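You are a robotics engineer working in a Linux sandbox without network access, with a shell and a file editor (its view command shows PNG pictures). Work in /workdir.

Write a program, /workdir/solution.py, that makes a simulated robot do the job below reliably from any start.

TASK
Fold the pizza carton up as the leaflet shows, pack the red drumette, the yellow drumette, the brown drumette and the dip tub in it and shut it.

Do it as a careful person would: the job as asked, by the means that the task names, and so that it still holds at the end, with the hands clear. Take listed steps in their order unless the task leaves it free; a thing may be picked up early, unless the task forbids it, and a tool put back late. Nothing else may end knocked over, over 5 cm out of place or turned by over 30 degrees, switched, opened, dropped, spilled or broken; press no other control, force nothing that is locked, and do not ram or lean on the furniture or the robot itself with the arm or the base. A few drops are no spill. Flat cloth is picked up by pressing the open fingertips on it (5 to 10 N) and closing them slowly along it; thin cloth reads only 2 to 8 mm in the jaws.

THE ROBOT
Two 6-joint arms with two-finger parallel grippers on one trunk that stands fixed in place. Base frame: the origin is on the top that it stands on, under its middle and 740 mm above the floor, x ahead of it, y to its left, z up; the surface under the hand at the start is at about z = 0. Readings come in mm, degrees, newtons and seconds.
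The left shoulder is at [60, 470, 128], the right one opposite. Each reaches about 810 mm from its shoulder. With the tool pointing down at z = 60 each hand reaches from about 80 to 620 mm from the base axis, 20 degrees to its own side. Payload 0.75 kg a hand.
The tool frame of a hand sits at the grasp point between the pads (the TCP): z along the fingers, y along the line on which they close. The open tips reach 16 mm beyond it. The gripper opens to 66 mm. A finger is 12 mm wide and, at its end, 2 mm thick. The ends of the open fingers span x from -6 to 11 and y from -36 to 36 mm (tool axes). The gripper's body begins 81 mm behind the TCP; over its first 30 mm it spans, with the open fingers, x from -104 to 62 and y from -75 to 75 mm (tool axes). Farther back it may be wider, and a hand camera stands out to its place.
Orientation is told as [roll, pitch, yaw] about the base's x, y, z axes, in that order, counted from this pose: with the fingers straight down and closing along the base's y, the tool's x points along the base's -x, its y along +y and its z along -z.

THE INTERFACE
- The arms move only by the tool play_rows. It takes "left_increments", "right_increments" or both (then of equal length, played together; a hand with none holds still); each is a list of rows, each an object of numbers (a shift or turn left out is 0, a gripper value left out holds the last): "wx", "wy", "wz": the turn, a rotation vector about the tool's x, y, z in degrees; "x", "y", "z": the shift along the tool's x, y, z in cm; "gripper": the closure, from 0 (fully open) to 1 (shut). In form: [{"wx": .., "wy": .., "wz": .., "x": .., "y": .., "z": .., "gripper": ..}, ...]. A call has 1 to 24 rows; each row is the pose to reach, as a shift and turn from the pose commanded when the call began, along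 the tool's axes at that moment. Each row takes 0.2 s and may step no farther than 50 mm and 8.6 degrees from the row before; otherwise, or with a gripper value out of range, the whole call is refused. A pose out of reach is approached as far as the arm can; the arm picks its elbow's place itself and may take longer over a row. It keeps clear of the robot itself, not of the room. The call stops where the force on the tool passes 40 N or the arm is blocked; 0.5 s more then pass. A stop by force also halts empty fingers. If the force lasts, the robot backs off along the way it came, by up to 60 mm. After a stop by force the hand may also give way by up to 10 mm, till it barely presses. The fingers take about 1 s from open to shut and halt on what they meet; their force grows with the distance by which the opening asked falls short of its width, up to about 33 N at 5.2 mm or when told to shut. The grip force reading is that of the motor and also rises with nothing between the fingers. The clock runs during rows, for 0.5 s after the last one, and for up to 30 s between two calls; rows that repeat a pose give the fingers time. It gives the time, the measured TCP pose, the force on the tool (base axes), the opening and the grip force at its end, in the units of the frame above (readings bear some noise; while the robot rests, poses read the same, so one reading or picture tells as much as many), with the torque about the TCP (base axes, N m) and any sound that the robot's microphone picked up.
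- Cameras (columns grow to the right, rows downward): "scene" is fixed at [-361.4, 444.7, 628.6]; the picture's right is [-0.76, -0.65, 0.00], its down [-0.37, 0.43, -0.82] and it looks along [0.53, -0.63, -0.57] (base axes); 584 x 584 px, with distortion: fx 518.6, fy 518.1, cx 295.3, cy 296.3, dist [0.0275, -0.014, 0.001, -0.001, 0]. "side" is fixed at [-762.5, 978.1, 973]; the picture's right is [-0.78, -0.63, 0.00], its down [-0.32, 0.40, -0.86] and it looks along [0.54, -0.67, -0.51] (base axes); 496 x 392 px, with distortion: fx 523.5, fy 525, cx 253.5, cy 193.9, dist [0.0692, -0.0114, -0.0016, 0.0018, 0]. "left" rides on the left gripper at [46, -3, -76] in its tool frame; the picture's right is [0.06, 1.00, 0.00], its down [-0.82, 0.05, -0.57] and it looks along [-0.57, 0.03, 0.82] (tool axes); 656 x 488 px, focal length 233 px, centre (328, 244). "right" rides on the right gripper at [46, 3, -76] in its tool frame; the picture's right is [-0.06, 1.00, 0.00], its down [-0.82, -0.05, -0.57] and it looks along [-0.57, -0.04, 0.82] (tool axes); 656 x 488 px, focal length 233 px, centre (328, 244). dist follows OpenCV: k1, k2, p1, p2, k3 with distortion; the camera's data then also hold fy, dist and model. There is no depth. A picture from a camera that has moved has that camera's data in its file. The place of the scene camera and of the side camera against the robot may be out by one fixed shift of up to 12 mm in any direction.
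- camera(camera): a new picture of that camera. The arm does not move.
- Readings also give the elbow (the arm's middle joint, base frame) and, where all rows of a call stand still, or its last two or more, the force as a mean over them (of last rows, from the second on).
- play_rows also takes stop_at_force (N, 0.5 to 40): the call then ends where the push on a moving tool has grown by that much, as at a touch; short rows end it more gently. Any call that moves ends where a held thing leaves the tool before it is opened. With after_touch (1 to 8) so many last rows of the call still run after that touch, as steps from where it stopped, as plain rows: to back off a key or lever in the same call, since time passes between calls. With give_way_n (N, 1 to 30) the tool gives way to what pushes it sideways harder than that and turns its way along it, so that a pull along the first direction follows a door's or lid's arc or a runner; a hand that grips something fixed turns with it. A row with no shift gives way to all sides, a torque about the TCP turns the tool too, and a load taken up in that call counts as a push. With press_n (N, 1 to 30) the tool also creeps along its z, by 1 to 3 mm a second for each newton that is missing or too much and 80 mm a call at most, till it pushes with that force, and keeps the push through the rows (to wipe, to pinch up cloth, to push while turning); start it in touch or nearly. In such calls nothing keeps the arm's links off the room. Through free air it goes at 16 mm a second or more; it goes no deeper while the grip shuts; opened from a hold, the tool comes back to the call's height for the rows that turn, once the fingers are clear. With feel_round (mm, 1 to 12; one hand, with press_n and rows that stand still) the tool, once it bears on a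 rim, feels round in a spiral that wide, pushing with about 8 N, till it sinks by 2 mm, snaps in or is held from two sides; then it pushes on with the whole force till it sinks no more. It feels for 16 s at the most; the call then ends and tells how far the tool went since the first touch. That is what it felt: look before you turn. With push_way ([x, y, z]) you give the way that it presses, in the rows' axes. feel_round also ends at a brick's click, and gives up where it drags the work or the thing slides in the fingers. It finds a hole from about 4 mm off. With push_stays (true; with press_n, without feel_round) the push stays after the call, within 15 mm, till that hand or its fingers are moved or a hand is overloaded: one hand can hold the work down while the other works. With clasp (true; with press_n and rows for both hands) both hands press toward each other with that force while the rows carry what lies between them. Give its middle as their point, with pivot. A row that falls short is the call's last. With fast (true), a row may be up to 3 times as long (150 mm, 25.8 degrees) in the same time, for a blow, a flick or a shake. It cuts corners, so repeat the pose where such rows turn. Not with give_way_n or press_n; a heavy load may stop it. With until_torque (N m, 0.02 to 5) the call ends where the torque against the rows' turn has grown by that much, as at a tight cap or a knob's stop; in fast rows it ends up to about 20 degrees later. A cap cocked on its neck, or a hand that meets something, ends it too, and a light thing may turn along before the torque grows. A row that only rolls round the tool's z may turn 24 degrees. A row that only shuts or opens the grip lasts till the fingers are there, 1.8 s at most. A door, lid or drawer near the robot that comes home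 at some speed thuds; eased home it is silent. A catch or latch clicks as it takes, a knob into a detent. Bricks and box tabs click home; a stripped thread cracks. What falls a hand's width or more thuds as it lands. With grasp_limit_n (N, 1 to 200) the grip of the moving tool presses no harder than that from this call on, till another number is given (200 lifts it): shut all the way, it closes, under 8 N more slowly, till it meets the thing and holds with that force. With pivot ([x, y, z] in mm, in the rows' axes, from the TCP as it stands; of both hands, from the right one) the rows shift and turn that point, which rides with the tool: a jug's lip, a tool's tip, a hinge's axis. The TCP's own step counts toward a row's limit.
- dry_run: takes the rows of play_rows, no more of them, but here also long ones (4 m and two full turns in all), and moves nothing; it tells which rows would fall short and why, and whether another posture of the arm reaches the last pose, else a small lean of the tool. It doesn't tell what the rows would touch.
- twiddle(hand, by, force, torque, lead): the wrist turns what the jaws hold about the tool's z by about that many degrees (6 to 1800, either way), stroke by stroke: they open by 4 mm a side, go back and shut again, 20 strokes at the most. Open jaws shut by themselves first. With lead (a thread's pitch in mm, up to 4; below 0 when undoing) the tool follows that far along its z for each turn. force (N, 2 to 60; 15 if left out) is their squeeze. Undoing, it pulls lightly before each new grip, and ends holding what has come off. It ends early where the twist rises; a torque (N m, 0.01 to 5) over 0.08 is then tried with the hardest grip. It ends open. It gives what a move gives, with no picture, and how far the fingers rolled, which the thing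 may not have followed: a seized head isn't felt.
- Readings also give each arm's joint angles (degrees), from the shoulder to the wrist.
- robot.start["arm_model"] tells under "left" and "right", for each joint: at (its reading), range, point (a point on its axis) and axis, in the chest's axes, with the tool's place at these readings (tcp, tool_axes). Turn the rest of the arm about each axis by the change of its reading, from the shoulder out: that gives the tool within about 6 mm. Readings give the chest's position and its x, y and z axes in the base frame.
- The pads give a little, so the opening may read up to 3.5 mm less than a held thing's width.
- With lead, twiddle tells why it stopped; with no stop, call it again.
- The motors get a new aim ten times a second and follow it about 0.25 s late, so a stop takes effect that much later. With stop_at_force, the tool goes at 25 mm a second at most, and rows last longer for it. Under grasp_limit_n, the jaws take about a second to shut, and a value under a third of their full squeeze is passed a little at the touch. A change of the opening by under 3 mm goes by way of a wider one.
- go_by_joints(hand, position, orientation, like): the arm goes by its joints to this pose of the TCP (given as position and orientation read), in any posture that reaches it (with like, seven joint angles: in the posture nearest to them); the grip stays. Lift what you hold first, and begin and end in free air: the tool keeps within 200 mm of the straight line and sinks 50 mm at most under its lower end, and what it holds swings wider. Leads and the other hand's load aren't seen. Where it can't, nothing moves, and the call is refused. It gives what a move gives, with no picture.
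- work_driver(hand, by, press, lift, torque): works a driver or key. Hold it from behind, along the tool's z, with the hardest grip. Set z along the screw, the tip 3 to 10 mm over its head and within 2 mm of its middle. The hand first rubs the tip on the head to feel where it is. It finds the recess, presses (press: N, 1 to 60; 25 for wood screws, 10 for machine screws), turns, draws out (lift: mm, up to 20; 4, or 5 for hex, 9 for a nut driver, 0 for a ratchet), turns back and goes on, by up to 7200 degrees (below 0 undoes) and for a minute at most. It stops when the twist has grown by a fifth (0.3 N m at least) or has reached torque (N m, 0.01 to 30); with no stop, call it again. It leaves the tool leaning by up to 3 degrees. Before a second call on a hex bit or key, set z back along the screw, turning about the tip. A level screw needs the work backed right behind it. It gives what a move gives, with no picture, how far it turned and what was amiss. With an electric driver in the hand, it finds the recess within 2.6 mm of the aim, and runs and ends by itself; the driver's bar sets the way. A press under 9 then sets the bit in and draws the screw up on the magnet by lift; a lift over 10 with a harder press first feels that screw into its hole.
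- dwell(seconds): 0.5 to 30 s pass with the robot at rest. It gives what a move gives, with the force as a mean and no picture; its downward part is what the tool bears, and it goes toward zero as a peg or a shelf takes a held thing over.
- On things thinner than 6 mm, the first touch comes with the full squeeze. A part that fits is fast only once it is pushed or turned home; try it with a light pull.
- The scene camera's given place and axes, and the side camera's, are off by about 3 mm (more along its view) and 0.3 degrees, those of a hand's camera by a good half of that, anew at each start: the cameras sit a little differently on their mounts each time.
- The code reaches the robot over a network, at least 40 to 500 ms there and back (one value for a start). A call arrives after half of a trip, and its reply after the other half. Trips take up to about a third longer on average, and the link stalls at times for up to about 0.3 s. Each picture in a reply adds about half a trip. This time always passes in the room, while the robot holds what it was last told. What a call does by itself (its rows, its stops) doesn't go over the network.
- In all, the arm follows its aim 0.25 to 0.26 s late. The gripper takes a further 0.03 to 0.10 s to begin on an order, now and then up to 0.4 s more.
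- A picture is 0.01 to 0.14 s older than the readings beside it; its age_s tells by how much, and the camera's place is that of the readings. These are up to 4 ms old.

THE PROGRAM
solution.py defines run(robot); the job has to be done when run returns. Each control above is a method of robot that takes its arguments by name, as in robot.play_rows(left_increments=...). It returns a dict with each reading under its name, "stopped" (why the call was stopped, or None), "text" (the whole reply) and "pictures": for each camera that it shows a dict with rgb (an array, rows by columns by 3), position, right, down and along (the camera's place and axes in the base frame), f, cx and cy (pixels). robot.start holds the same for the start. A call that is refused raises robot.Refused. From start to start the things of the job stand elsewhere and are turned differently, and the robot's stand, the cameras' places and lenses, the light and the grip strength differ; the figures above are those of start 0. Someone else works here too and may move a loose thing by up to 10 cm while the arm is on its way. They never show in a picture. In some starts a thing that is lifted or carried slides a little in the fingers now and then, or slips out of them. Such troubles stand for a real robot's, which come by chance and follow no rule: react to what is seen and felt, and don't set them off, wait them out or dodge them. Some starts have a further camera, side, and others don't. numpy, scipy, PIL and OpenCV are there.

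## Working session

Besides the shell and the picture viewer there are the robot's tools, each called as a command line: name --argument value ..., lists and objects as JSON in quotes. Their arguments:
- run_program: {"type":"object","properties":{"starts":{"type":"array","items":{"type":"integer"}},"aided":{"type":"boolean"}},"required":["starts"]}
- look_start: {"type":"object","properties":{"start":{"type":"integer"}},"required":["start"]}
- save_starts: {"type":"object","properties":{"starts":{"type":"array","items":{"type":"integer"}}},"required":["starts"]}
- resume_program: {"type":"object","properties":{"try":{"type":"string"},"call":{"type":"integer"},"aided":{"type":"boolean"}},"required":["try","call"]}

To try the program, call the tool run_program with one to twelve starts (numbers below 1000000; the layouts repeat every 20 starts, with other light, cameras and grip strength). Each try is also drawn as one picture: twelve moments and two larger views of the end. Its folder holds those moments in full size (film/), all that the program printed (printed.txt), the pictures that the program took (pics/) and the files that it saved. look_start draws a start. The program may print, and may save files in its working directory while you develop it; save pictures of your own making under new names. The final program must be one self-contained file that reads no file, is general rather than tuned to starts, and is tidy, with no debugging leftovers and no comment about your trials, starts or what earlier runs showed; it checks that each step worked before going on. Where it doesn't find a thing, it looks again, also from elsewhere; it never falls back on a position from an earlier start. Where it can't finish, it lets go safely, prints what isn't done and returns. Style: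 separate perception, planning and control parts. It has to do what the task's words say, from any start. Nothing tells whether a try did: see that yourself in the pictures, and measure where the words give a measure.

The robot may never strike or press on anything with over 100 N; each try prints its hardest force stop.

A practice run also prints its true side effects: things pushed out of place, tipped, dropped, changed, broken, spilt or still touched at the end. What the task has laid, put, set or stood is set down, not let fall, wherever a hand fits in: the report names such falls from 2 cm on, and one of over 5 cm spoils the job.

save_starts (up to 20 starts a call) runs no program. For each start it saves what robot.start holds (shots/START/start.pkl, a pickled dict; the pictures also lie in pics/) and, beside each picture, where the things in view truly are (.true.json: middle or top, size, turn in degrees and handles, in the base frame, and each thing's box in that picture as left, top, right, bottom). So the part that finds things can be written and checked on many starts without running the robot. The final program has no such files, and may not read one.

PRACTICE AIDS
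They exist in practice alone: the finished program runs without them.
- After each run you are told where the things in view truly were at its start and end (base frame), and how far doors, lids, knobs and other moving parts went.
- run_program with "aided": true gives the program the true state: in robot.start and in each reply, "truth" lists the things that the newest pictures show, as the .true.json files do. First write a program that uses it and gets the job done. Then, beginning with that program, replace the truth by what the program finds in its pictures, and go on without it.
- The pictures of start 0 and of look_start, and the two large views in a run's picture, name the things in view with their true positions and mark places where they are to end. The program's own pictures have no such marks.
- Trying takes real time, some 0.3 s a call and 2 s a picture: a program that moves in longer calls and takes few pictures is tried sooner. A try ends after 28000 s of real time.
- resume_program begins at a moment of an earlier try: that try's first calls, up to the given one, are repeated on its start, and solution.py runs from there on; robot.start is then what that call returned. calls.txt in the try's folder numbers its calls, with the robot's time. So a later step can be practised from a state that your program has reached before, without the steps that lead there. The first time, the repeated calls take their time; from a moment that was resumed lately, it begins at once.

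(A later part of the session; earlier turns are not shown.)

```bash
cd /workdir; cat p/f_moves.py p/m_arms.py
```

```text
# ======================================================================================
# Planning: the hands' moves for each stage, in the carton's frame
# ======================================================================================

SIDES = ("right side", "left side")
FRONT = ("front wall", "wall top", "inner wall")
BERTHS = {"red drumette": (-47, -23, 90), "yellow drumette": (0, -23, -90), "brown drumette": (47, -23, 90), TUB: (24, 47, 90)}
CARRY_HEIGHT = 72.0
BACK_SWING = 104.0


class Step(NamedTuple):
    """A pose, an opening and a downward push to go to; what is None stays as it is."""
    pose: np.ndarray = None
    opening: float = None
    push: float = None
    speed: float = 25.0  # mm a row
    spin: float = 6.0  # degrees a row


def crease_frame(name, angles, along=0.0):
    """On a panel's crease, at the underside of its parent: x across the crease, z to the inside."""
    return panel_frames(angles)[PANELS[name]["parent"]] @ PANELS[name]["crease"] @ pose(along * Y)


def astride(frame, flip, angle, depth, sway=0.0):
    """Fingers on both sides of a panel at this angle, their tips so far from its crease."""
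    panel = frame @ pose(CARD / 2 * Z, turn(-Y, angle - 90))
    return panel @ with_tip_at(depth * Z, turn(X, sway) @ pointing(90 * flip))


def between_tips(tip, other, flip, way):
    """Tool pose with the two fingertips at these points, pointing as nearly as it can this way."""
    y = flip * (tip - other) / norm(tip - other)
    x = np.cross(y, way) / norm(np.cross(y, way))
    return with_tip_at((tip + other) / 2, np.c_[x, y, np.cross(x, y)])


class Pinch(NamedTuple):
    """A hand across a crease: one fingertip on the card inside it, one at the panel's edge."""
    frame: np.ndarray
    flip: int

    def inner(self, roll, opening, x, z=CARD):
        return self.frame @ with_tip_at([x, 0, z], turn(-Y, roll) @ pointing(90 * self.flip), self.flip * opening / 2)

    def outer(self, roll, opening, x, z=0.0):
        return self.inner(roll, -opening, x, z)


def clear_of_carton(options, *shapes):
    """The options with which the gripper's body stays off the carton, as it is folded in these shapes."""
    radii, card = GRIPPER_BALLS[FINGER_BALLS:, 3], cKDTree(carton_points(*shapes))
    return [option for option in options if (card.query(option.gripper[:, FINGER_BALLS:])[0] - radii).min() > 3]


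def rests(angles, spots, leans):
    """Ways to rest the fingertips on flat card, at any of these spots."""
    return clear_of_carton([fixed_to_carton(hand, [with_tip_at((*spot, z), pointing(yaw, *lean)) for z in (CARD + 75, CARD)], "rest", lean[0])
                            for hand in HANDS for spot in spots for yaw in (0, 90, 180, 270) for lean in leans(yaw)], angles)


def holds(angles, upright=False, later=None):
    """A standing wall is a handle; till there is one, the blank is slid with the fingertips."""
    walls = {name: 0.0 for name in SIDES if angles[name] > 55}
    if angles["inner wall"] > 80:
        walls["front wall"] = 3.3  # it is folded double
    if not walls:
        return rests(angles, [(0, 0), (-40, -40), (40, -40), (-40, 40), (40, 40), (0, 190), (-45, -130), (45, -130)],
                     lambda yaw: [(0, 0), (25, yaw), (25, yaw + 180)])
    found = []
    for (name, inward), flip, along, sway in itertools.product(walls.items(), (1, -1), (0, -45, 45), (0, -20, 20, -40, 40)):
        if abs(along - 0.7 * sway) <= 60:  # else the fingers would lean into a corner
            frame = crease_frame(name, angles, along) @ pose(-inward * X)
            tools = [astride(frame, flip, angle, depth, sway) for angle in [min(angles[name] + 8, 90)] + [91] * upright for depth in (76, 24)]
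            found += [fixed_to_carton(hand, tools, name, abs(sway) + abs(along) / 3) for hand in HANDS]
    return clear_of_carton(found, angles, later or angles)


def held_need(angles, options, later=None, upright=False, **more):
    """One hand works while the other holds a wall."""
    later = {**angles, **(later or {})}
    return Need(carton_points(angles, later), options, holds(angles, upright, later), **more)


def pinch_need(name, angles):
    """Room to raise a panel; the blank drifts inward on the way."""
    width, drift = PANEL_WIDTH[name], 10 + max(0.0, 40 - angles[name]) / 2
    alongs = {"side": (20, -20, 50, -50), "wing": (0, -25, 25), "flap": (0, -45, 45)}[name.split()[-1]]
    options = []
    for hand, flip, along in itertools.product(HANDS, (1, -1), alongs):
        frame = crease_frame(name, angles, along)
        pinch = Pinch(frame, flip)
        tools = [pinch.outer(-5, 66, width + 8, 70), pinch.outer(-5, 66, width + 8), pinch.inner(45, 45, -15)]
        if name != "flap":
            tools.append(astride(frame, flip, 142, 14))
        if "wing" in name:
            tools.append(pinch.inner(45, 22, -40))
        options.append(fixed_to_carton(hand, tools, (flip, along), abs(along) / 3))
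    points = carton_points(*({**angles, name: angle} for angle in (angles[name], 45, 90, 135)))
    return Need(np.vstack([points, points - drift * crease_frame(name, angles)[:3, 0]]), clear_of_carton(options, angles))


def ear_arc(name, angles):
    """Fingertip points that sweep an ear in. They follow the ear with its side a little short of upright."""
    side = name.split()[0] + " side"
    crease = PANELS[name]["crease"]
    touched = (crease[:3, 3] + 43 * crease[:3, 0]) * [132 / 116, 1, 0]

    def tip(angle, off):
        return apply(panel_frames({side: max(77, angles[side]), name: angle})[name], touched - off * Z) - 20 * Z

    first, top = max(0.0, angles[name] - 5), 178 if "back" in name else 150
    arc = [tip(first, 30 - first / 10)] + [tip(angle, 8) for angle in np.linspace(first, top, 11)]
    back = [tip(top - 30, 8), tip(top - 60, 8), tip(top - 85, 14)]
    return np.array([arc[0] + 55 * Z, *arc, *back, back[-1] + 55 * Z])


def ear_need(name, angles):
    tips = ear_arc(name, angles)[[0, 1, 5, 8, 12, 16]]
    return held_need(angles, [leaning_home(hand, tips, yaw, lean, (yaw, lean))
                              for hand in HANDS for yaw in (-90, -45, 0, 45, 90) for lean in (0, 20)])


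def front_point(wall, bend, far, off):
    """The point so far along the inner wall and so far off its outer face. The wall top's crease gives first."""
    top = min(bend - min(bend / 2, 12), 88)
    return apply(panel_frames({"front wall": wall, "wall top": top, "inner wall": bend - top})["inner wall"], [0, -141.2 - far, -off])


def front_lift(flip, along, steepest):
    """Tool poses with which one finger gets under the front's edge, swings the front wall up and creases the wall top."""
    def under(wall, bend=0.0, off=0.0):
        slope = np.clip(0.8 * wall + 0.25 * bend + 12, 52, steepest)
        _, y, z = front_point(wall, bend, 34, off + 12 * max(0.0, sin(slope - 6 - wall - bend)))
        return pinch.outer(slope - 90, 60, -86.5 - y, max(4.0, z))

    pinch = Pinch(crease_frame("front wall", {}, along), flip)
    ready = pinch.outer(-38, 60, 116, 4)
    return np.array([shifted(ready, 50 * Z), ready, *(under(wall, min(wall / 2, 14)) for wall in range(0, 91, 10)),
                     *(under(93, bend) for bend in (35, 55, 72, 86)), under(88, 60), under(65, 42), under(46, 36, 22)])


def lift_need(angles):
    options = [fixed_to_carton(hand, front_lift(*how)[[0, 1, 2, 6, 11, 15, 18]], how, abs(how[1]) / 3)
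               for hand in HANDS for how in itertools.product((1, -1), (0, -42, 42), (58, 90))]
    return held_need(angles, options, {"front wall": 45}, upright=True)


def front_roll(angles, flip, sign):
    """Steps with which one finger rolls the inner wall over. The other first pushes the nearer side upright, so that
    its ear sinks under the wall top, and then goes round to back the front wall."""
    def step(wall, bend, far, off, lean, other=None):
        tip = front_point(wall, bend, far, off) + 62 * sign * X
        other = tip + [57 * sign, 3, -27] if other is None else np.array(other) * [sign, 1, 1]
        return Step(between_tips(tip, other, flip, turn(X, lean) @ -Z), norm(tip - other), speed=7)

    wall, bend = angles["front wall"], angles["wall top"] + angles["inner wall"]
    touch = step(wall, bend, 18, 6, np.clip(70 - 0.6 * (wall + bend), 14, 38))
    return [touch._replace(pose=shifted(touch.pose, [0, -30, 50]), speed=25),
            touch._replace(pose=shifted(touch.pose, [0, -24, 0]), speed=15), touch,
            step(65, bend + 10, 16, 3, 14), step(78, 56, 16, 2, 6), step(89, 68, 18, 1, 0),
            step(89, 70, 19, 1, 0, (92, -62, 38)), step(90, 85, 24, 0, 0, (92, -60, 37)), step(90, 103, 27, 0, 0, (92, -60, 34)),
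            step(90, 120, 28, 2, 0, (94, -62, 30)), step(90, 122, 28, 2, 0, (103, -82, 30)), step(90, 123, 28, 1, 0, (95, -100, 30)),
            step(90, 125, 28, 1, 0, (77, -99, 30)), step(90, 135, 33, 1, 0, (63, -93, 26)), step(90, 144, 38, 1, 0, (62, -91, 20)),
            step(90, 152, 42, 1, 0, (62, -91, 15)), step(90, 160, 44, 1, 0, (62, -92, 12))]


def front_grip(flip, sign, depth):
    return astride(crease_frame("front wall", {}, 62 * sign) @ pose(-1.5 * X), flip, 100 if depth < 20 else 90, depth)


def roll_need(angles):
    def tools(flip, sign):
        steps = front_roll(angles, flip, sign)
        return [steps[i].pose for i in (0, 1, 4, 6, 9, 11, 16)] + [front_grip(flip, sign, depth) for depth in (8, 70)]

    options = [fixed_to_carton(hand, tools(flip, sign), (flip, sign)) for hand in HANDS for flip in (1, -1) for sign in (1, -1)]
    return held_need(angles, options, upright=True, fits=lambda option, hold: hold.how == SIDES[option.how[1] > 0])


def press_need(angles):
    return Need(carton_points(angles), [
        fixed_to_carton(hand, [with_tip_at((x, -83, z), turn(Y, sway) @ pointing(yaw)) for z in (90, 51)], cost=abs(x) + abs(sway))
        for hand in HANDS for x in (0, -30, 30) for yaw in (90, -90) for sway in (0, -20, 20)])


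def back_lift(angles, flip, along):
    """Tool poses with which one finger gets under the flap and swings the lid up by it."""
    pinch, flap = Pinch(crease_frame("back wall", {}, along), flip), angles["flap"]

    def under(swing, off=0.0):
        slope, lid = np.clip(0.5 * swing + 50, 52, 100), max(min(swing / 4, 10), swing - 91)
        shape = {"back wall": swing - lid, "lid": lid, "flap": flap + min(swing, 6)}
        off += 18 * max(0.0, sin(slope - 6 - swing - flap))
        _, y, z = apply(panel_frames(shape)["flap"], [0, 316, -off])
        return pinch.outer(slope - 90, 56, y - 86.5, max(4.0, z))

    ready, rest = shifted(under(0), 24 * Y), springs_back_to(90) + springs_back_to(BACK_SWING - 90)
    return np.array([shifted(ready, 50 * Z), ready, *map(under, np.linspace(0, BACK_SWING, 15)),
                     *map(under, np.linspace(BACK_SWING, rest, 7)[1:]), under(rest - 4, 25)])


def back_need(angles):
    options = [fixed_to_carton(hand, back_lift(angles, flip, along)[[0, 1, 2, 6, 10, 13, 16]], (flip, along), abs(along) / 3)
               for hand in HANDS for flip in (1, -1) for along in (0, -50, 50)]
    shapes = [{**angles, "back wall": wall, "lid": lid} for wall, lid in ((0, 0), (25, 0), (55, 0), (90, BACK_SWING - 90))]
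    pins = rests(shapes[-1], [(0, 10), (-40, 10), (40, 10)], lambda yaw: [(20, -90), (25, -45), (25, -135), (30, -10), (30, -170)])
    return Need(carton_points(*shapes), options, pins)


def grips(name):
    """(tool pose in the thing's frame, cost): across the thick end of a drumette, or across the tub."""
    tip = (0, 0, 13) if name == TUB else (-17, 0, 6)
    return [(with_tip_at(tip, turn(Y, sway) @ pointing(yaw)), abs(sway)) for yaw in (0, 180) for sway in (0, -18, 18, -32, 32)]


def picks(room, name, thing, card=np.empty((0, 3))):
    """The ways to pick a thing up, clear of these points of the carton: (hand, turn about the thing, grip, cost)."""
    found = []
    for hand, spun, (grip, cost) in itertools.product(HANDS, range(0, 360, 30) if name == TUB else [0], grips(name)):
        tool = thing @ pose(rot=turn(Z, spun)) @ grip
        ease = room.ease(hand, np.array([[shifted(tool, CARRY_HEIGHT * Z), tool]]), (name, "dish"))[0]
        gap = (cdist(card, apply(tool, GRIPPER_BALLS[:, :3])) - GRIPPER_BALLS[:, 3]).min(initial=99)
        found.append((hand, spun, grip, cost + Need.price(min(ease, gap / AT_EASE["gap"]))))
    return sorted((pick for pick in found if pick[3] < np.inf), key=lambda pick: pick[3])


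def pack_need(name, ways_to_pick, angles):
    x, y, yaw = BERTHS[name]
    best = {}
    for (hand, spun, grip, cost), about in itertools.product(ways_to_pick[::-1], (0, 180)):
        tool = pose((x, y, CARD), turn(Z, yaw + about)) @ grip
        best[hand, about, grip.tobytes()] = fixed_to_carton(hand, [shifted(tool, CARRY_HEIGHT * Z), tool], (spun, grip), cost + about / 10)
    points = carton_points(angles)
    elbow_room = points[np.abs(points[:, 1]) < 90] * [1.2, 1.2, 1]
    return Need(np.vstack([points, elbow_room]), clear_of_carton(best.values(), angles))


def tub_move(room, tub, card, swept):
    """(way to pick it, tool pose where it is put): takes the tub far from where the carton will pass."""
    spots = np.array(list(itertools.product(range(0, 561, 25), range(-550, 601, 25), [0])), float)
    free = np.minimum(cKDTree(swept).query(spots[:, :2])[0], 1.5 * room.gap(spots + 20 * Z, (TUB,)))
    costs = 0.05 * norm(spots - tub[:3, 3], axis=1) - np.minimum(free, 130)
    spots, costs = spots[free > 50], costs[free > 50]
    found, seen = (np.inf,), set()
    for hand, spun, grip, cost in picks(room, TUB, tub, card):
        if (hand, grip.tobytes()) not in seen and len(spots):
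            seen.add((hand, grip.tobytes()))
            for about in range(0, 360, 30):
                tools = pose(spots, turn(Z, about)) @ grip
                ease = room.ease(hand, np.stack([pose(CARRY_HEIGHT * Z) @ tools, tools], 1), (TUB,))
                prices = costs + (cost + Need.price(ease)) / 4
                if prices.min() < found[0]:
                    found = prices.min(), (hand, spun, grip), tools[prices.argmin()]
    return found[1:]


def dish_drags(room, dish, shifts):
    """For each shift of the dish: (cost, hand, fingertips' pose in its frame), with the tips between the drumettes."""
    found = [(np.inf, None, None)] * len(shifts)
    for hand, y, yaw, lean in itertools.product(HANDS, (-31, 31), (90, -90), (0, -20, 20)):
        above, down = (with_tip_at((0, y, DISH_FLOOR + z), pointing(yaw, lean)) for z in (75, 0))
        tools = pose(shifts[:, None] * np.array([0, 0, 0.5, 1, 1])[:, None]) @ dish @ np.array([above, down, down, down, above])
        costs = abs(lean) + Need.price(room.ease(hand, tools, ("dish",)))
        found = [min(old, (cost, hand, down), key=lambda drag: drag[0]) for old, cost in zip(found, costs)]
    return found


def dish_points():
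    return np.array(list(itertools.product(np.linspace(-62, 62, 6), np.linspace(-100, 100, 9), [12])))


def dish_shift(room, dish, card, swept):
    """The shift that takes the dish, in a straight line, far from where the carton will pass."""
    shifts = np.array(list(itertools.product(range(-200, 401, 25), range(-100, 501, 25), [0])), float)
    passed = apply(dish, dish_points()) + shifts[:, None, None] * np.linspace(0.1, 1, 10)[:, None, None]
    gaps = np.minimum(room.gap(passed, ("dish",)), cKDTree(card[:, :2]).query(passed[..., :2])[0]).min((1, 2))
    able = (gaps > 12) & (passed[:, -1, :, 0].min(1) > TABLE_EDGE + 20)
    free = cKDTree(swept).query(passed[able, -1, :, :2])[0].min(1)
    costs = 0.05 * norm(shifts[able], axis=1) - np.minimum(free, 110) + [drag[0] / 4 for drag in dish_drags(room, dish, shifts[able])]
    return shifts[able][costs.argmin()] if np.isfinite(costs).any() else None


def flap_point(wall, lid, flap, x, off):
    """A point off the flap's outer face, two thirds of the way to its edge."""
    return apply(panel_frames({"back wall": wall, "lid": lid, "flap": flap})["flap"], [x, 322, -off])


def lid_swing(angles, x, yaw, lean, towards):
    """Steps with which the rear hand swings the lid over by its flap, and later stands behind the back wall."""
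    def step(tip, share=1.0, speed=16):
        return Step(with_tip_at(tip, pointing(yaw, lean * share, towards)), speed=speed)

    wall, lid, flap = (angles[name] for name in ("back wall", "lid", "flap"))
    shapes = [*np.linspace((wall, lid), (90, min(lid + 14, 48)), 6), *np.linspace((90, min(lid + 14, 48)), (90, 62), 5)[1:]]
    ready = flap_point(wall, lid, flap, -1.3 * x, 28)
    swing = [step(ready + 50 * Z, 0), step(ready, 0)]
    swing += [step(flap_point(*shape, flap + 6, -1.3 * x, 4), share) for shape, share in zip(shapes, np.linspace(0, 1, 10))]
    back = [step((-1.3 * x, -55, 155)), step((0, 70, 110)), step((x, 108, 75)), step((x, 106, 30), speed=12), step((x, 93, 30), speed=4)]
    return swing, back


def flap_tuck(angles, x, flip, sway):
    """Steps with which the front hand rests on the front wall, takes the lid over, pokes the flap in behind the
    inner wall, and presses the lid down with its other finger."""
    def step(tip, lean, opening, speed):
        rot = turn(Y, sway) @ turn(X, lean) @ pointing(90 - 90 * flip)
        return Step(with_tip_at(tip, rot, -flip * opening / 2), opening, speed=speed)

    flap = angles["flap"]
    rest = [step((x, -85, z), 40, 3, speed) for z, speed in ((95, 25), (59, 12), (51, 3))]
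    take = [step((x, -122, 72), 38, 10, 14), step((x, -130, 125), 34, 25, 14), step(flap_point(90, 62, flap, x, 22), 30, 46, 14),
            step(flap_point(90, 64, flap + 9, x, 1), 30, 46, 5)]
    tuck = [step(flap_point(90, lid, angle, x, 1), 30, 46, 4) for lid, angle in ((65, 72), (67, 86), (69, 100), (72, 110), (76, 110), (79, 106))]
    press = [step((x, y, z), lean, 40, 4) for y, z, lean in ((-79, 55, 24), (-84, 57, 12), (-86, 59, -4))]
    return rest, take, tuck, press


def shut_need(angles):
    options, helpers = [], []
    for x in (-40, 40):
        for yaw, leaning in itertools.product((0, 90, 180, 270), ((18, 90), (25, 90 + x), (25, 90 + 2 * x))):
            swing, back = lid_swing(angles, x, yaw, *leaning)
            steps = swing[0], swing[1], swing[7], swing[-1], swing[-1], back[-1], back[-1]
            options += [fixed_to_carton(hand, [step.pose for step in steps], (x, yaw, *leaning), leaning[0]) for hand in HANDS]
        for flip, sway in itertools.product((1, -1), (0, -22, 22)):
            rest, take, tuck, press = flap_tuck(angles, x, flip, sway)
            steps = rest[0], rest[2], rest[2], rest[2], take[2], tuck[3], press[-1]
            helpers += [fixed_to_carton(hand, [step.pose for step in steps], (x, flip, sway), abs(sway)) for hand in HANDS]
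    shapes = [angles] + [{**angles, "back wall": wall, "lid": lid} for wall, lid in ((60, 10), (90, 15), (90, 60))]
    return Need(carton_points(*shapes), options, helpers, lambda option, helper: option.how[0] == helper.how[0], in_step=True)


def leaflet_stages(ways_to_pick):
    """The job's stages in the leaflet's order; within a group the order is free."""
    def panels(names, need, angle):
        return [Stage(name, functools.partial(need, name), {name: angle}) for name in names]

    def packing(name):
        return [Stage(name, lambda angles: pack_need(name, ways_to_pick(name), angles), {})]

    front_ears = ("right front ear", "left front ear")
    return [panels(SIDES, pinch_need, 70), panels(front_ears, ear_need, 72),
            [Stage("front wall", lift_need, {"front wall": 46, "wall top": 33})],
            [Stage("inner wall", roll_need, dict.fromkeys((*FRONT, *SIDES, *front_ears), 90))], [Stage("tabs", press_need, {})],
            panels(("right back ear", "left back ear"), ear_need, 88),
            panels(("right wing", "left wing"), pinch_need, 96) + panels(["flap"], pinch_need, 45),
            [Stage("back wall", back_need, {"back wall": 30})], *map(packing, BERTHS),
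            [Stage("lid", shut_need, {"back wall": 88, "lid": 90, "flap": 88})]]

# ======================================================================================
# Control: the arms
# ======================================================================================


def rows_between(a, b, speed, spin):
    """How many rows it takes from one pose to another."""
    way = max(norm(b[:3, 3] - a[:3, 3]) / speed, norm(rotvec(a[:3, :3].T @ b[:3, :3])) / spin)
    return max(1, int(np.ceil(way - 1e-6)))


class Arm:
    """What an arm was last told."""

    def __init__(self, hand, reply):
        self.told = read_tool(reply, hand)
        self.q = joints_for(hand, self.told)
        self.way = np.zeros(6)
        self.opening = FULL_OPENING
        self.push = 0.0
        self.bearing = 0.0  # the finger that carries the push: -1, 1, or 0 for both
        self.anchored = False


class Arms:
    """Moves the tools along true poses: allows for the arms' errors, their sag, friction and give."""

    def __init__(self, robot, estimate):
        self.robot, self.estimate, self.reply = robot, estimate, robot.start
        self.arm = {hand: Arm(hand, robot.start) for hand in HANDS}
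        self.clicks = 0

    def reading(self, hand, what):
        return self.reply[f"{hand}_{what}"]

    def joints(self, hand):
        return joints_for(hand, read_tool(self.reply, hand))

    def tool(self, hand):
        return self.estimate.tool(hand, self.joints(hand))

    def goal(self, hand):
        return self.estimate.tool(hand, self.arm[hand].q)

    def _command(self, hand, tool):
        """Rows count from the pose last commanded; a move by joints makes that pose a known one."""
        angles = Rotation.from_matrix(tool[:3, :3] @ TOOL_DOWN).as_euler("xyz", degrees=True)
        self.reply = self.robot.go_by_joints(hand=hand, position=tool[:3, 3].tolist(), orientation=angles.tolist(),
                                             like=np.insert(joints_for(hand, tool), 2, 0.0).tolist())

    def anchor(self, hand):
        arm = self.arm[hand]
        arm.way = np.zeros(6)
        arm.told = tool_pose(hand, arm.q + joint_lag(hand, arm.q, arm.way))
        self._command(hand, arm.told)
        arm.anchored = True

    def _samples(self, hand, steps):
        """(tool pose, opening, push) for each row."""
        arm, rows = self.arm[hand], []
        last = (self.goal(hand), arm.opening, arm.push)
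        for step in steps:
            goal = tuple(old if new is None else new for old, new in zip(last, step))
            count = max(rows_between(last[0], goal[0], step.speed, step.spin),
                        int(np.ceil(max((goal[2] - last[2]) / 6, (last[2] - goal[2]) / 12))))
            for share in np.arange(1, count + 1) / count:
                opening = last[1] + (goal[1] - last[1]) * share if last[1] > 0 and goal[1] > 0 else goal[1]
                rows.append((blend(last[0], goal[0], share), opening, last[2] + (goal[2] - last[2]) * share))
            last = goal
        return rows

    def _aims(self, hand, samples):
        """(pose to command, opening) for each row, from what the arm was last told on."""
        arm = self.arm[hand]
        aims = [(arm.told, arm.opening)]
        for tool, opening, push in samples:
            q = self.estimate.joints(hand, tool)
            arm.way = np.clip(arm.way + (q - arm.q) / 0.15, -1, 1)
            width = opening if opening > 0 else self.reading(hand, "opening")
            give = joint_spring(hand, q, -push * Z, FINGERTIP + arm.bearing * width / 2 * Y)
            arm.told = tool_pose(hand, q + joint_lag(hand, q, arm.way) + give)
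            arm.q, arm.opening, arm.push = q, opening, push
            aims.append((arm.told, opening))
        return aims

    @staticmethod
    def _rows(aims):
        rows = []
        for (_, before), (tool, opening) in zip(aims, aims[1:]):
            change = inv(aims[0][0]) @ tool
            row = dict(zip(("wx", "wy", "wz", "x", "y", "z"), np.r_[rotvec(change[:3, :3]), change[:3, 3] / 10].tolist()))
            if abs(opening - before) > 1e-6:
                row["gripper"] = float(np.clip(1 - opening / FULL_OPENING, 0, 1))
            rows.append(row)
        return rows

    def move(self, paths, carrying=False, **options):
        """Plays {hand: steps} together."""
        samples = {hand: self._samples(hand, steps) for hand, steps in paths.items()}
        count = max(map(len, samples.values()))
        for hand, rows in samples.items():
            rows += rows[-1:] * (count - len(rows))
            if joint_margin(self.estimate.joints(hand, np.array([row[0] for row in rows]))).min() < 0.5:
                raise Trouble(f"the {hand} hand can't reach")
        aims = {hand: self._aims(hand, rows) for hand, rows in samples.items()}
        for i in range(count, 0, -1):
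            parts = max(rows_between(rows[i - 1][0], rows[i][0], 48, 8.3) for rows in aims.values())
            for rows in aims.values():
                rows[i:i] = [(blend(rows[i - 1][0], rows[i][0], k / parts), rows[i][1]) for k in range(1, parts)]
        self._play(aims, carrying, options)

    def _play(self, aims, carrying, options):
        done, count = 0, len(next(iter(aims.values()))) - 1
        while done < count:
            rows = {f"{hand}_increments": self._rows(aims[hand][done:done + 25]) for hand in aims}
            self.reply = self.robot.play_rows(**rows, **options)
            self.clicks += (self.reply.get("heard") or "").count("click")
            stopped = self.reply["stopped"]
            if not stopped:
                done += 24
            elif "left the tool" in stopped and not carrying:  # only card that came off the fingers
                done += int(re.search(r"row (\d+)", stopped).group(1))
                for hand in aims:
                    self._command(hand, aims[hand][done][0])
            else:
                for hand in aims:
                    arm = self.arm[hand]
                    arm.told, arm.q, arm.push, arm.anchored = read_tool(self.reply, hand), self.joints(hand), 0.0, False
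                    arm.opening = max(self.reading(hand, "opening"), 0.1)
                raise Trouble(stopped)

    def fingertip(self, hand):
        """The tip that carries the push, in the tool's frame."""
        return FINGERTIP + self.arm[hand].bearing * self.reading(hand, "opening") / 2 * Y

    def land(self, hand, steps, level):
        """Ends these steps with a light touch on a surface at this height, and learns the arm's error from it."""
        for push in (5.0, 9.0, 13.0, 17.0, 21.0, 25.0):
            self.move({hand: steps + [Step(push=push), Step()]})
            if self.reading(hand, "wrist_force")[2] > 5.5:
                return self.estimate.touch(hand, self.joints(hand), self.fingertip(hand), level)
            steps = []
        raise Trouble(f"the {hand} hand finds nothing to rest on")

    def push_for(self, hand, force):
        """The push to ask for next, so that the hand comes to press with this force."""
        return max(0.0, self.arm[hand].push + np.clip(0.6 * (force - self.reading(hand, "wrist_force")[2]), -9, 9))

    def bear(self, hand, force):
        """Presses down where the hand rests, with about this force."""
        for _ in range(6):
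            if abs(self.reading(hand, "wrist_force")[2] - force) < 3:
                return
            self.move({hand: [Step(push=self.push_for(hand, force)), Step()]})

    def follow(self, hand, route, opening=None, carrying=False):
        """Goes through free air through these poses, straight in the joints' space."""
        if not self.arm[hand].anchored:
            self.anchor(hand)
        steps, last = [], self.arm[hand].q
        for q in (self.estimate.joints(hand, tool) for tool in route):
            for count in itertools.count(1):
                tools = [self.estimate.tool(hand, between) for between in np.linspace(last, q, count + 1)]
                if all(rows_between(a, b, 38, 7.2) == 1 for a, b in zip(tools, tools[1:])):
                    break
            steps += [Step(tool, opening, speed=45, spin=8) for tool in tools[1:]]
            last = q
        self.move({hand: steps}, carrying)
```

```bash
cd /workdir; cat p/n_skills.py p/o_job.py
```

```text
# ======================================================================================
# Control: getting about, and moving the carton
# ======================================================================================

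PARKING = {"left": pose((210, 330, 270), pointing(-40)), "right": pose((230, -620, 330), pointing(-40))}


class Worker:
    """The two arms and the eyes in their room."""

    def __init__(self, arms, eyes, planner):
        self.arms, self.eyes, self.planner, self.room, self.estimate = arms, eyes, planner, planner.room, arms.estimate
        self.angles = self.estimate.angles
        self.parked = dict.fromkeys(HANDS, False)

    def move(self, hand, steps, **options):
        self.arms.move({hand: steps}, **options)

    def placed(self, steps):
        """Steps in the carton's frame, as steps in the room."""
        return [step._replace(pose=self.estimate.carton @ step.pose) for step in steps]

    def card(self):
        return apply(self.estimate.carton, carton_points(self.angles))

    def reach(self, hand, tool, opening=None, carrying=False):
        """Takes a hand through free air to a pose."""
        other, card = OTHER[hand], self.card()
        middles, radii = arm_balls(other, self.arms.goal(other), self.arms.arm[other].q)
        balls = np.vstack([middles, card]), np.r_[radii + 10, np.full(len(card), 4.0)]
        goal = joints_for(hand, tool)
        if joint_margin(goal) < 1:
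            raise Trouble(f"the {hand} hand can't reach")
        route = self.room.route(hand, joints_for(hand, self.arms.goal(hand)), goal, balls)
        self.parked[hand] = False
        self.arms.follow(hand, [tool_pose(hand, q) for q in route], opening, carrying)

    def park(self, hand):
        if not self.parked[hand]:
            self.reach(hand, PARKING[hand])
            self.parked[hand] = True

    def within_reach(self, hand, tool):
        """The pose, drawn towards the shoulder as far as the arm needs it."""
        home = SHOULDER[hand] - apply(tool, -HAND_LENGTH * Z)
        poses = (shifted(tool, back * home / norm(home)) for back in (0, 6, 12, 24, 48, -12, -24))
        return next((tool for tool in poses if joint_margin(self.estimate.joints(hand, tool)) > 2), self.arms.goal(hand))

    def rise(self, hand, height=70.0):
        self.move(hand, [Step(push=0), Step(self.within_reach(hand, shifted(self.arms.goal(hand), height * Z)))])

    def free_hands(self):
        for hand in HANDS:
            if apply(self.arms.goal(hand), FINGERTIP)[2] < 70:
                wider = min(FULL_OPENING, max(self.arms.reading(hand, "opening") + 12, 26))
                back = self.within_reach(hand, self.arms.goal(hand) @ pose(-25 * Z))
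                self.move(hand, [Step(opening=wider, push=0), Step(), Step(back, speed=8)])
                self.rise(hand, 55)

    def rest_on(self, hand, down, force, spread=12, level=CARD):
        """Puts the fingertips down and presses."""
        self.arms.arm[hand].bearing = 0
        self.arms.land(hand, [Step(shifted(down, 40 * Z), spread), Step(shifted(down, 9 * Z)), Step(down, speed=3)], level)
        self.move(hand, [Step(down, push=0.6 * force)])
        self.arms.bear(hand, force)

    def approach(self, option, opening):
        """Goes to an option's first pose and has a close look. Tells the option's poses as they are then."""
        self.reach(option.hand, option.tools(self.estimate.carton)[0], opening)
        self.eyes.check(option.hand)
        return option.tools(self.estimate.carton)

    def take_hold(self, hold):
        """Grips a standing wall."""
        above, down, *_ = self.approach(hold, 34)
        self.move(hold.hand, [Step(above), Step(down, speed=12), Step(opening=0), Step()], grasp_limit_n=200)

    def let_go(self, hand):
        back = self.within_reach(hand, self.arms.goal(hand) @ pose(-52 * Z))
        self.move(hand, [Step(opening=26, push=0), Step(back, speed=15)])

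    def slide(self, places, hold):
        """Moves the carton over the table, through these places."""
        hand = hold.hand
        self.park(OTHER[hand])
        if hold.how == "rest":
            self.rest_on(hand, self.approach(hold, 50)[1], 12, 50)
        else:
            self.take_hold(hold)
        amiss = self.estimate.place - places[0]
        amiss[2] = wrap(amiss[2])
        tools = hold.tools(flat_pose(places + np.linspace(amiss, 0, len(places))))[1:, 1]
        self.move(hand, [Step(tool, speed=14, spin=4) for tool in tools] + [Step()])
        if hold.how == "rest":
            self.rise(hand)
        else:
            self.let_go(hand)
        self.eyes.expect(places[-1], 6, 5 if hold.how == "rest" else 3)
        self.eyes.check(hand)

    def prepare(self, need_at, outlook):
        """Brings the carton to where a step can be done, and tells how."""
        for moves in range(10):
            points = carton_points(self.angles)
            plan = self.planner.plan(need_at(self.angles), self.estimate.place, points, outlook if moves < 5 else outlook // HOPELESS * HOPELESS)
            if plan is None:
                raise Trouble("there is no room for it")
            if len(plan.way) == 1:
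                self.park(OTHER[plan.option.hand] if plan.helper is None else plan.option.hand)
                return plan
            self.slide(*self.planner.leg(plan.way, points, holds(self.angles)))
        raise Trouble("the carton doesn't come to where it is needed")


# ======================================================================================
# Control: folding
# ======================================================================================


class Folder(Worker):
    """Folds the carton's panels."""

    def _meet_flat_edge(self, hand, pinch, width, opening):
        """Sets one fingertip on the card and the other against its edge, just off the table."""
        arms, arm, roll = self.arms, self.arms.arm[hand], -2.9

        def outer_height():
            return apply(arms.tool(hand), FINGERTIP - pinch.flip * arms.reading(hand, "opening") / 2 * Y)[2]

        arm.bearing = -pinch.flip
        arms.land(hand, [Step(pinch.outer(-5, arm.opening, width + 8, 12)), Step(pinch.outer(-5, opening, width + 8, 7), opening),
                         Step(pinch.outer(-5, opening, width + 8), speed=3)], 0.0)
        self.move(hand, [Step(pinch.outer(-5, opening, width - 5), push=6, speed=3)])
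        table, arm.bearing = outer_height(), pinch.flip
        for _ in range(4):
            self.move(hand, [Step(pinch.inner(roll, opening, width - opening - 5), push=max(arm.push, 18), spin=1), Step()])
            arms.bear(hand, 26)
            hover = outer_height() - table
            if 0.12 < hover < 0.7:
                break
            roll += 0.7 if hover <= 0.12 else -np.degrees((hover - 0.35) / opening)
        return roll, width - opening - 5

    def _meet_raised_edge(self, hand, pinch, width, angle, force):
        """Sets one fingertip into the crease, with the panel's edge next to the other finger."""
        arm, roll, x = self.arms.arm[hand], -1.5, -4.0
        opening = min(arm.opening - 3.5, width * (cos(angle) - 0.13 * sin(angle)) - x + 5)
        arm.bearing = pinch.flip
        self.arms.land(hand, [Step(pinch.inner(roll, arm.opening, x - 2, 14)), Step(pinch.inner(roll, opening, x, 9), opening),
                              Step(pinch.inner(roll, opening, x), speed=3)], CARD)
        self.move(hand, [Step(pinch.inner(roll, opening, x), push=0.55 * force)])
        self.arms.bear(hand, force)
        return roll, x

    def _roll_up(self, hand, pinch, roll, x, top, force):
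        """Squeezes the panel's edge and rolls about the inner fingertip, then lets the panel go."""
        arms = self.arms
        self.move(hand, [Step(pinch.inner(roll, arms.arm[hand].opening - 3, x), 0), Step()], grasp_limit_n=13)
        opening, rolls = arms.reading(hand, "opening"), np.linspace(roll, top, int(np.ceil(top / 12)) + 1)[1:]
        for roll in rolls:
            x -= 8 / len(rolls)
            self.move(hand, [Step(pinch.inner(roll, opening, x), push=arms.push_for(hand, force), spin=4)])
            before, opening = opening, arms.reading(hand, "opening")
            if opening < before - 10:
                break
        self.move(hand, [Step(push=0.4 * arms.arm[hand].push), Step(pinch.inner(roll, opening + 4, x, 6), opening + 4, 0),
                         Step(pinch.inner(roll, 66, x, 14), 66, speed=6),
                         Step(pinch.inner(0, 66, x + 10, 75))])

    def _fold_over(self, hand, pinch, x, top):
        """Shuts the fingers on a panel that stands half up and folds it over, so that it springs back less."""
        start = self.arms.arm[hand].opening
        shut = [Step(pinch.inner(-3, opening, x * opening / start, CARD + max(0, 18 - opening) * 0.8), opening - 3,
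                     self.arms.arm[hand].push * (opening > 16)) for opening in np.linspace(start, 4, int(start / 5))[1:]]
        self.move(hand, shut + [Step(opening=0), Step()], grasp_limit_n=200)
        arc = [Step(astride(pinch.frame, pinch.flip, angle, 14)) for angle in np.linspace(90, top, 10)]
        self.move(hand, arc + [Step()])
        self.move(hand, arc[::-1] + [Step(opening=26), Step(astride(pinch.frame, pinch.flip, 88, 85))])

    def _press_over(self, hand, pinch):
        """One fingertip pins the lid; the other lays a standing wing flat and lets it come back."""
        def step(x, z, pin=(-40, CARD), **how):
            outer, inner = np.array([x, 0, z]), np.array([pin[0], 0, pin[1]])
            return Step(pinch.frame @ between_tips(outer, inner, -pinch.flip, -Z), min(66, norm(outer - inner)), **how)

        self.arms.arm[hand].bearing = pinch.flip
        ready = step(26, 7, speed=3)
        self.arms.land(hand, [ready._replace(pose=shifted(ready.pose, 9 * Z), speed=20), ready], CARD)
        self.arms.bear(hand, 22)
        for tip in ((20, 20), (8, 27), (-5, 29), (-15, 26), (-22, 20), (-26, 13)):
            self.move(hand, [step(*tip, push=self.arms.push_for(hand, 26), spin=4)], grasp_limit_n=200)
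        self.move(hand, [step(-26, 9, (-46, 5)), step(-25, 6, (-52, 7)), Step(), Step()])
        self.move(hand, [step(-26, 13, (-52, 12), push=0), step(-14, 30, (-52, 25)), step(8, 38, (-52, 35)), step(8, 90, (-52, 90))])

    def raise_panel(self, name, plan):
        """One stroke that leaves a panel higher than it was: the first ones lift its edge, the last folds it over."""
        hand, (flip, along), width = plan.option.hand, plan.option.how, PANEL_WIDTH[name]
        self.approach(plan.option, 66 if self.angles[name] > 60 else min(66, width + 18))
        pinch, angle = Pinch(self.estimate.carton @ crease_frame(name, self.angles, along), flip), self.angles[name]
        if angle > 60:
            self._press_over(hand, pinch)
            folded, drift = 165, 2
        elif angle < 4:
            self._roll_up(hand, pinch, *self._meet_flat_edge(hand, pinch, width, width + 6), 23, 26)
            folded, drift = 29, 20
        elif angle < 32 or name == "flap":
            force = 24 if angle < 15 else 18
            self._roll_up(hand, pinch, *self._meet_raised_edge(hand, pinch, width, angle, force), 45, force)
            folded, drift = angle + 51, 12
        else:
            self._fold_over(hand, pinch, self._meet_raised_edge(hand, pinch, width, angle, 14)[1], 143)
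            folded, drift = 135, 3
        self.eyes.expect(self.estimate.place - drift * pinch.frame[:3, 0], 8, 2, {name: springs_back_to(folded)})
        self.eyes.check(hand)

    def _hold(self, hold):
        self.take_hold(hold)
        self.move(hold.hand, [Step(hold.tools(self.estimate.carton)[-1], push=7, speed=5, spin=3)])

    def fold_ear(self, name, plan):
        """One hand holds the carton while the other sweeps the ear round, well past square."""
        hand = plan.option.hand
        self._hold(plan.helper)
        self.approach(plan.option, 0)
        tools = leaning_home(hand, ear_arc(name, self.angles), *plan.option.how).tools(self.estimate.carton)
        self.move(hand, [Step(tool, speed=14) for tool in tools])
        self.let_go(OTHER[hand])
        self.eyes.expect(self.estimate.place, 3, 2, {name: 88 if "back" in name else 72})
        self.eyes.check(hand)

    def lift_front(self, _, plan):
        """One hand holds the carton and tips it for a moment, so that the other gets a finger under the front."""
        hand, holder = plan.option.hand, plan.helper.hand
        self._hold(plan.helper)
        self.eyes.expect(self.estimate.place, 2, 1, {plan.helper.how: 88})
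        self.approach(plan.option, 60)
        above, ready, under, *arc = self.estimate.carton @ front_lift(*plan.option.how)
        held = self.arms.goal(holder)
        self.arms.move({hand: [Step(above), Step(ready, speed=10)], holder: [Step(shifted(held, 28 * Z), push=0, speed=8)]})
        self.move(hand, [Step(under, speed=7), Step()])
        self.move(holder, [Step(shifted(held, 14 * Z), speed=8), Step(opening=10), Step(held, speed=8), Step(opening=0), Step(push=12)])
        self.move(hand, [Step(tool, speed=10) for tool in arc])
        self.rise(hand, 50)
        self.let_go(holder)
        self.eyes.expect(self.estimate.place, 6, 3, {"front wall": 46, "wall top": 33, plan.helper.how: 72})
        self.eyes.check(hand)

    def roll_front(self, _, plan):
        """One hand holds a side upright; the other rolls the inner wall over the ears and squeezes it home."""
        hand, how = plan.option.hand, plan.option.how
        self._hold(plan.helper)
        self.eyes.expect(self.estimate.place, 2, 1, {plan.helper.how: 88})
        self.approach(plan.option, 63)
        steps = self.placed(front_roll(self.angles, *how))
        self.arms.arm[hand].bearing = how[0]
        self.move(hand, steps[:7] + [Step()])
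        self.move(hand, [step._replace(push=6) for step in steps[7:13]])
        self.move(hand, [step._replace(push=6, speed=4) for step in steps[13:]])
        self.move(hand, [Step(self.estimate.carton @ front_grip(*how, 8), 8, 0, speed=3), Step(opening=0), Step(), Step()],
                  grasp_limit_n=200)
        self.let_go(hand)
        self.let_go(OTHER[hand])
        self.eyes.expect(self.estimate.place, 4, 2, dict.fromkeys((*FRONT, *SIDES, "left front ear", "right front ear"), 90))
        self.eyes.check(hand)

    def press_front(self, _, plan):
        """Presses on the wall top till the tabs click home."""
        hand = plan.option.hand
        above, down = self.approach(plan.option, 0)
        self.arms.arm[hand].bearing = 0
        self.move(hand, [Step(above), Step(shifted(down, 7 * Z)), Step(down, push=8, speed=3), Step()])
        self.arms.bear(hand, 29)
        self.rise(hand, 45)
        self.eyes.expect(self.estimate.place, 2, 1)
        self.eyes.check(hand)

    def raise_back(self, _, plan):
        """One hand pins the bottom while the other swings the back wall up, and the lid a little farther."""
        hand = plan.option.hand
        self.rest_on(OTHER[hand], self.approach(plan.helper, 12)[1], 11)
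        self.approach(plan.option, 56)
        self.move(hand, [Step(tool, speed=16) for tool in self.estimate.carton @ back_lift(self.angles, *plan.option.how)])
        self.rise(hand, 50)
        self.let_go(OTHER[hand])
        self.eyes.expect(self.estimate.place, 6, 3, {"back wall": 30})
        self.eyes.check(hand)


# ======================================================================================
# Control: carrying things, and shutting the lid
# ======================================================================================


class Packer(Folder):
    """Moves the loose things and shuts the carton."""

    def pick(self, name, hand, spun, grip):
        """Comes down in stages and looks again at each, as the thing may be moved meanwhile."""
        def tool():
            return self.eyes.things[name] @ pose(rot=turn(Z, spun)) @ grip

        def look():
            before = tool()
            self.eyes.spot(name, hand)
            if norm((tool() - before)[:3, 3]) > 14 or norm(rotvec(before[:3, :3].T @ tool()[:3, :3])) > 20:
                raise Trouble(f"the {name} is elsewhere now")

        self.reach(hand, shifted(tool(), CARRY_HEIGHT * Z), 66 if name == TUB else 54)
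        look()
        self.move(hand, [Step(shifted(tool(), 38 * Z), speed=12), Step()])
        look()
        self.move(hand, [Step(shifted(tool(), 30 * Z), speed=9), Step(tool(), speed=9)], stop_at_force=20)
        self.move(hand, [Step(opening=0), Step(), Step()], grasp_limit_n=24)
        if self.arms.reading(hand, "opening") < 20:
            raise Trouble(f"the {name} isn't in the fingers")
        self.eyes.taken(name)
        self.move(hand, [Step(shifted(tool(), CARRY_HEIGHT * Z), speed=14)], carrying=True)

    def put(self, name, hand, tool):
        wider = min(FULL_OPENING, self.arms.reading(hand, "opening") + 8)
        self.move(hand, [Step(shifted(tool, CARRY_HEIGHT * Z), speed=12), Step(shifted(tool, 10 * Z), speed=12),
                         Step(shifted(tool, -Z), speed=4), Step()], carrying=True)
        self.move(hand, [Step(opening=wider), Step(), Step(shifted(tool, CARRY_HEIGHT * Z), speed=12)])
        self.eyes.spot(name, hand)

    def pack(self, name, plan):
        hand = plan.option.hand
        self.pick(name, hand, *plan.option.how)
        self.reach(hand, plan.option.tools(self.estimate.carton)[0], carrying=True)
        self.eyes.check(hand)
        self.put(name, hand, plan.option.tools(self.estimate.carton)[1])

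    def put_tub_aside(self, swept):
        found = tub_move(self.room, self.eyes.things[TUB], self.card(), swept)
        if found:
            (hand, spun, grip), tool = found
            self.park(OTHER[hand])
            self.pick(TUB, hand, spun, grip)
            self.reach(hand, shifted(tool, CARRY_HEIGHT * Z), carrying=True)
            self.put(TUB, hand, tool)

    def drag_dish(self, goal):
        """Slides the dish to a point, with the fingertips on its floor."""
        def dish():
            return self.eyes.things["dish"]

        _, hand, tips = dish_drags(self.room, dish(), (goal - dish()[:3, 3])[None])[0]
        if hand is None:
            raise Trouble("no hand can move the dish")
        self.park(OTHER[hand])
        self.reach(hand, shifted(dish() @ tips, 75 * Z), 40)
        self.eyes.spot("dish", hand)
        self.rest_on(hand, dish() @ tips, 12, 40, DISH_FLOOR)
        self.move(hand, [Step(shifted(dish() @ tips, goal - dish()[:3, 3]), speed=12), Step()])
        self.rise(hand)
        self.eyes.spot("dish", hand)

    def shut(self, _, plan):
        """The rear hand swings the lid over and backs the carton while the front hand tucks the flap in."""
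        rear, front = plan.option.hand, plan.helper.hand
        swing, back = lid_swing(self.angles, *plan.option.how)
        rest, take, tuck, press = flap_tuck(self.angles, *plan.helper.how)
        self.approach(plan.helper, 3)
        self.arms.arm[front].bearing = -plan.helper.how[1]
        self.arms.land(front, self.placed(rest), 51.0)
        self.arms.bear(front, 16)
        self.reach(rear, self.placed(swing)[0].pose, 0)
        self.move(rear, self.placed(swing)[1:])
        self.move(front, [Step(push=0)] + self.placed(take)[:3])
        self.eyes.expect(self.estimate.place, 3, 1, {"back wall": 88, "lid": 60})
        self.eyes.check(front)
        self.move(front, self.placed(take)[3:])
        self.move(rear, self.placed(back))
        self.move(front, self.placed(tuck))
        self.move(front, self.placed(press) + [Step(push=6), Step()])
        self.rise(front)
        self.move(rear, self.placed(back)[-2:-4:-1])
        self.eyes.expect(self.estimate.place, 4, 2, {"back wall": 88, "lid": 90, "flap": 88})
        self.eyes.check(front)


# ======================================================================================
# The job
# ======================================================================================


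class Job(Packer):
    """Takes the stages in turn, each till it is seen to be done."""

    def __init__(self, arms, eyes, room):
        super().__init__(arms, eyes, Planner(room, leaflet_stages(self.ways_to_pick)))
        self.done, self.dish_home = [], None

    def ways_to_pick(self, name):
        thing = self.eyes.things[name]
        return picks(self.room, name, thing, self.card()) or picks(self.room, name, thing)

    def is_packed(self, name):
        x, y, z = apply(inv(self.estimate.carton), self.eyes.things[name][:3, 3])
        return abs(x) < 70 and abs(y) < 62 and z < 20

    def method(self, name):
        """(skill, test of its success, most tries) for a stage."""
        def reaches(angle, panel=name):
            return lambda: self.angles[panel] > angle

        if name in BERTHS:
            return self.pack, lambda: self.is_packed(name), 7
        if name.endswith("ear"):
            return self.fold_ear, reaches(82 if "back" in name else 58), 4
        return {"side": (self.raise_panel, reaches(57), 12), "wing": (self.raise_panel, reaches(86), 14),
                "flap": (self.raise_panel, reaches(37), 10), "front wall": (self.lift_front, reaches(25), 4),
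                "inner wall": (self.roll_front, reaches(75), 4), "tabs": (self.press_front, lambda: self.arms.clicks > 1, 3),
                "back wall": (self.raise_back, reaches(15), 4), "lid": (self.shut, reaches(83), 4),
                }[name if "wall" in name else name.split()[-1]]

    def attempt(self, what, action):
        """Tells if an action ran its course. If it didn't, frees the hands and has a fresh look."""
        try:
            action()
            return True
        except Trouble as trouble:
            print(f"{what}: {trouble}")
        self.free_hands()
        self.eyes.expect(self.estimate.place, 20, 8)
        self.eyes.check("right")
        return False

    def persist(self, what, action, is_done, tries):
        """Repeats an action till it is seen to have worked."""
        for _ in range(tries):
            if is_done():
                return
            self.attempt(what, action)
        if not is_done():
            raise Trouble(f"{what}: no success in {tries} tries")

    def dish_way(self):
        """The dish's poses from where it is to its own place."""
        dish = self.eyes.things["dish"]
        return [] if self.dish_home is None else pose(np.linspace(dish[:3, 3], self.dish_home, 8), dish[:3, :3])

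    def keep_tub_clear(self):
        def swept(stages):
            return np.vstack([self.planner.swept(self.done, self.estimate.place, stages),
                              *(apply(dish, dish_points())[:, :2] for dish in self.dish_way())])

        for _ in range(6):
            if norm(swept(2) - self.eyes.things[TUB][:2, 3], axis=1).min() > 48:
                return
            if self.attempt("putting the tub aside", lambda: self.put_tub_aside(swept(99))):
                return

    def move_dish(self, goal):
        self.persist("moving the dish", lambda: self.drag_dish(goal), lambda: norm(self.eyes.things["dish"][:3, 3] - goal) < 20, 4)

    def make_room(self):
        """Where the dish leaves too little room for the folding, it is slid aside for that time."""
        place, dish = self.estimate.place, self.eyes.things["dish"]
        if self.planner.cost([], place) > 650:
            roomier = Planner(self.room, self.planner.groups, without_dish=True)
            if roomier.cost([], place) < self.planner.cost([], place) - 250:
                self.planner = roomier
                self.keep_tub_clear()
                shift = dish_shift(self.room, dish, self.card(), roomier.swept([], place))
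                if shift is not None:
                    self.dish_home = dish[:3, 3].copy()
                    self.move_dish(self.dish_home + shift)
                self.planner = Planner(self.room, self.planner.groups)

    def return_dish(self):
        """Takes the carton off the dish's way home, to where the rest can be done, and slides the dish back."""
        points, way = carton_points(self.angles), self.dish_way()
        self.room.set("dish", *map(dish_solid, way))
        in_the_way = self.room.lattice_gaps(LATTICE, points, tuple(set(self.room.things) - {"dish"})) < 25
        self.room.set("dish", dish_solid(way[-1]))
        self.planner.forget()
        outlook = self.planner.outlook(self.done) + 5 * HOPELESS * in_the_way
        self.room.set("dish", dish_solid(way[0]))
        self.prepare(lambda angles: Need(points, holds(angles)), outlook)
        self.move_dish(self.dish_home)
        self.dish_home = None

    def run(self):
        while self.planner.pending(self.done):
            if self.angles["back wall"] < 15:
                self.keep_tub_clear()
            elif self.dish_home is not None:
                self.persist("returning the dish", self.return_dish, lambda: self.dish_home is None, 2)
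            stage, _ = self.planner.next_stage(self.done, self.estimate.place)
            skill, is_done, tries = self.method(stage.name)
            outlook = self.planner.outlook([*self.done, stage])
            self.persist(stage.name, lambda: skill(stage.name, self.prepare(stage.need, outlook)), is_done, tries)
            self.done.append(stage)
```

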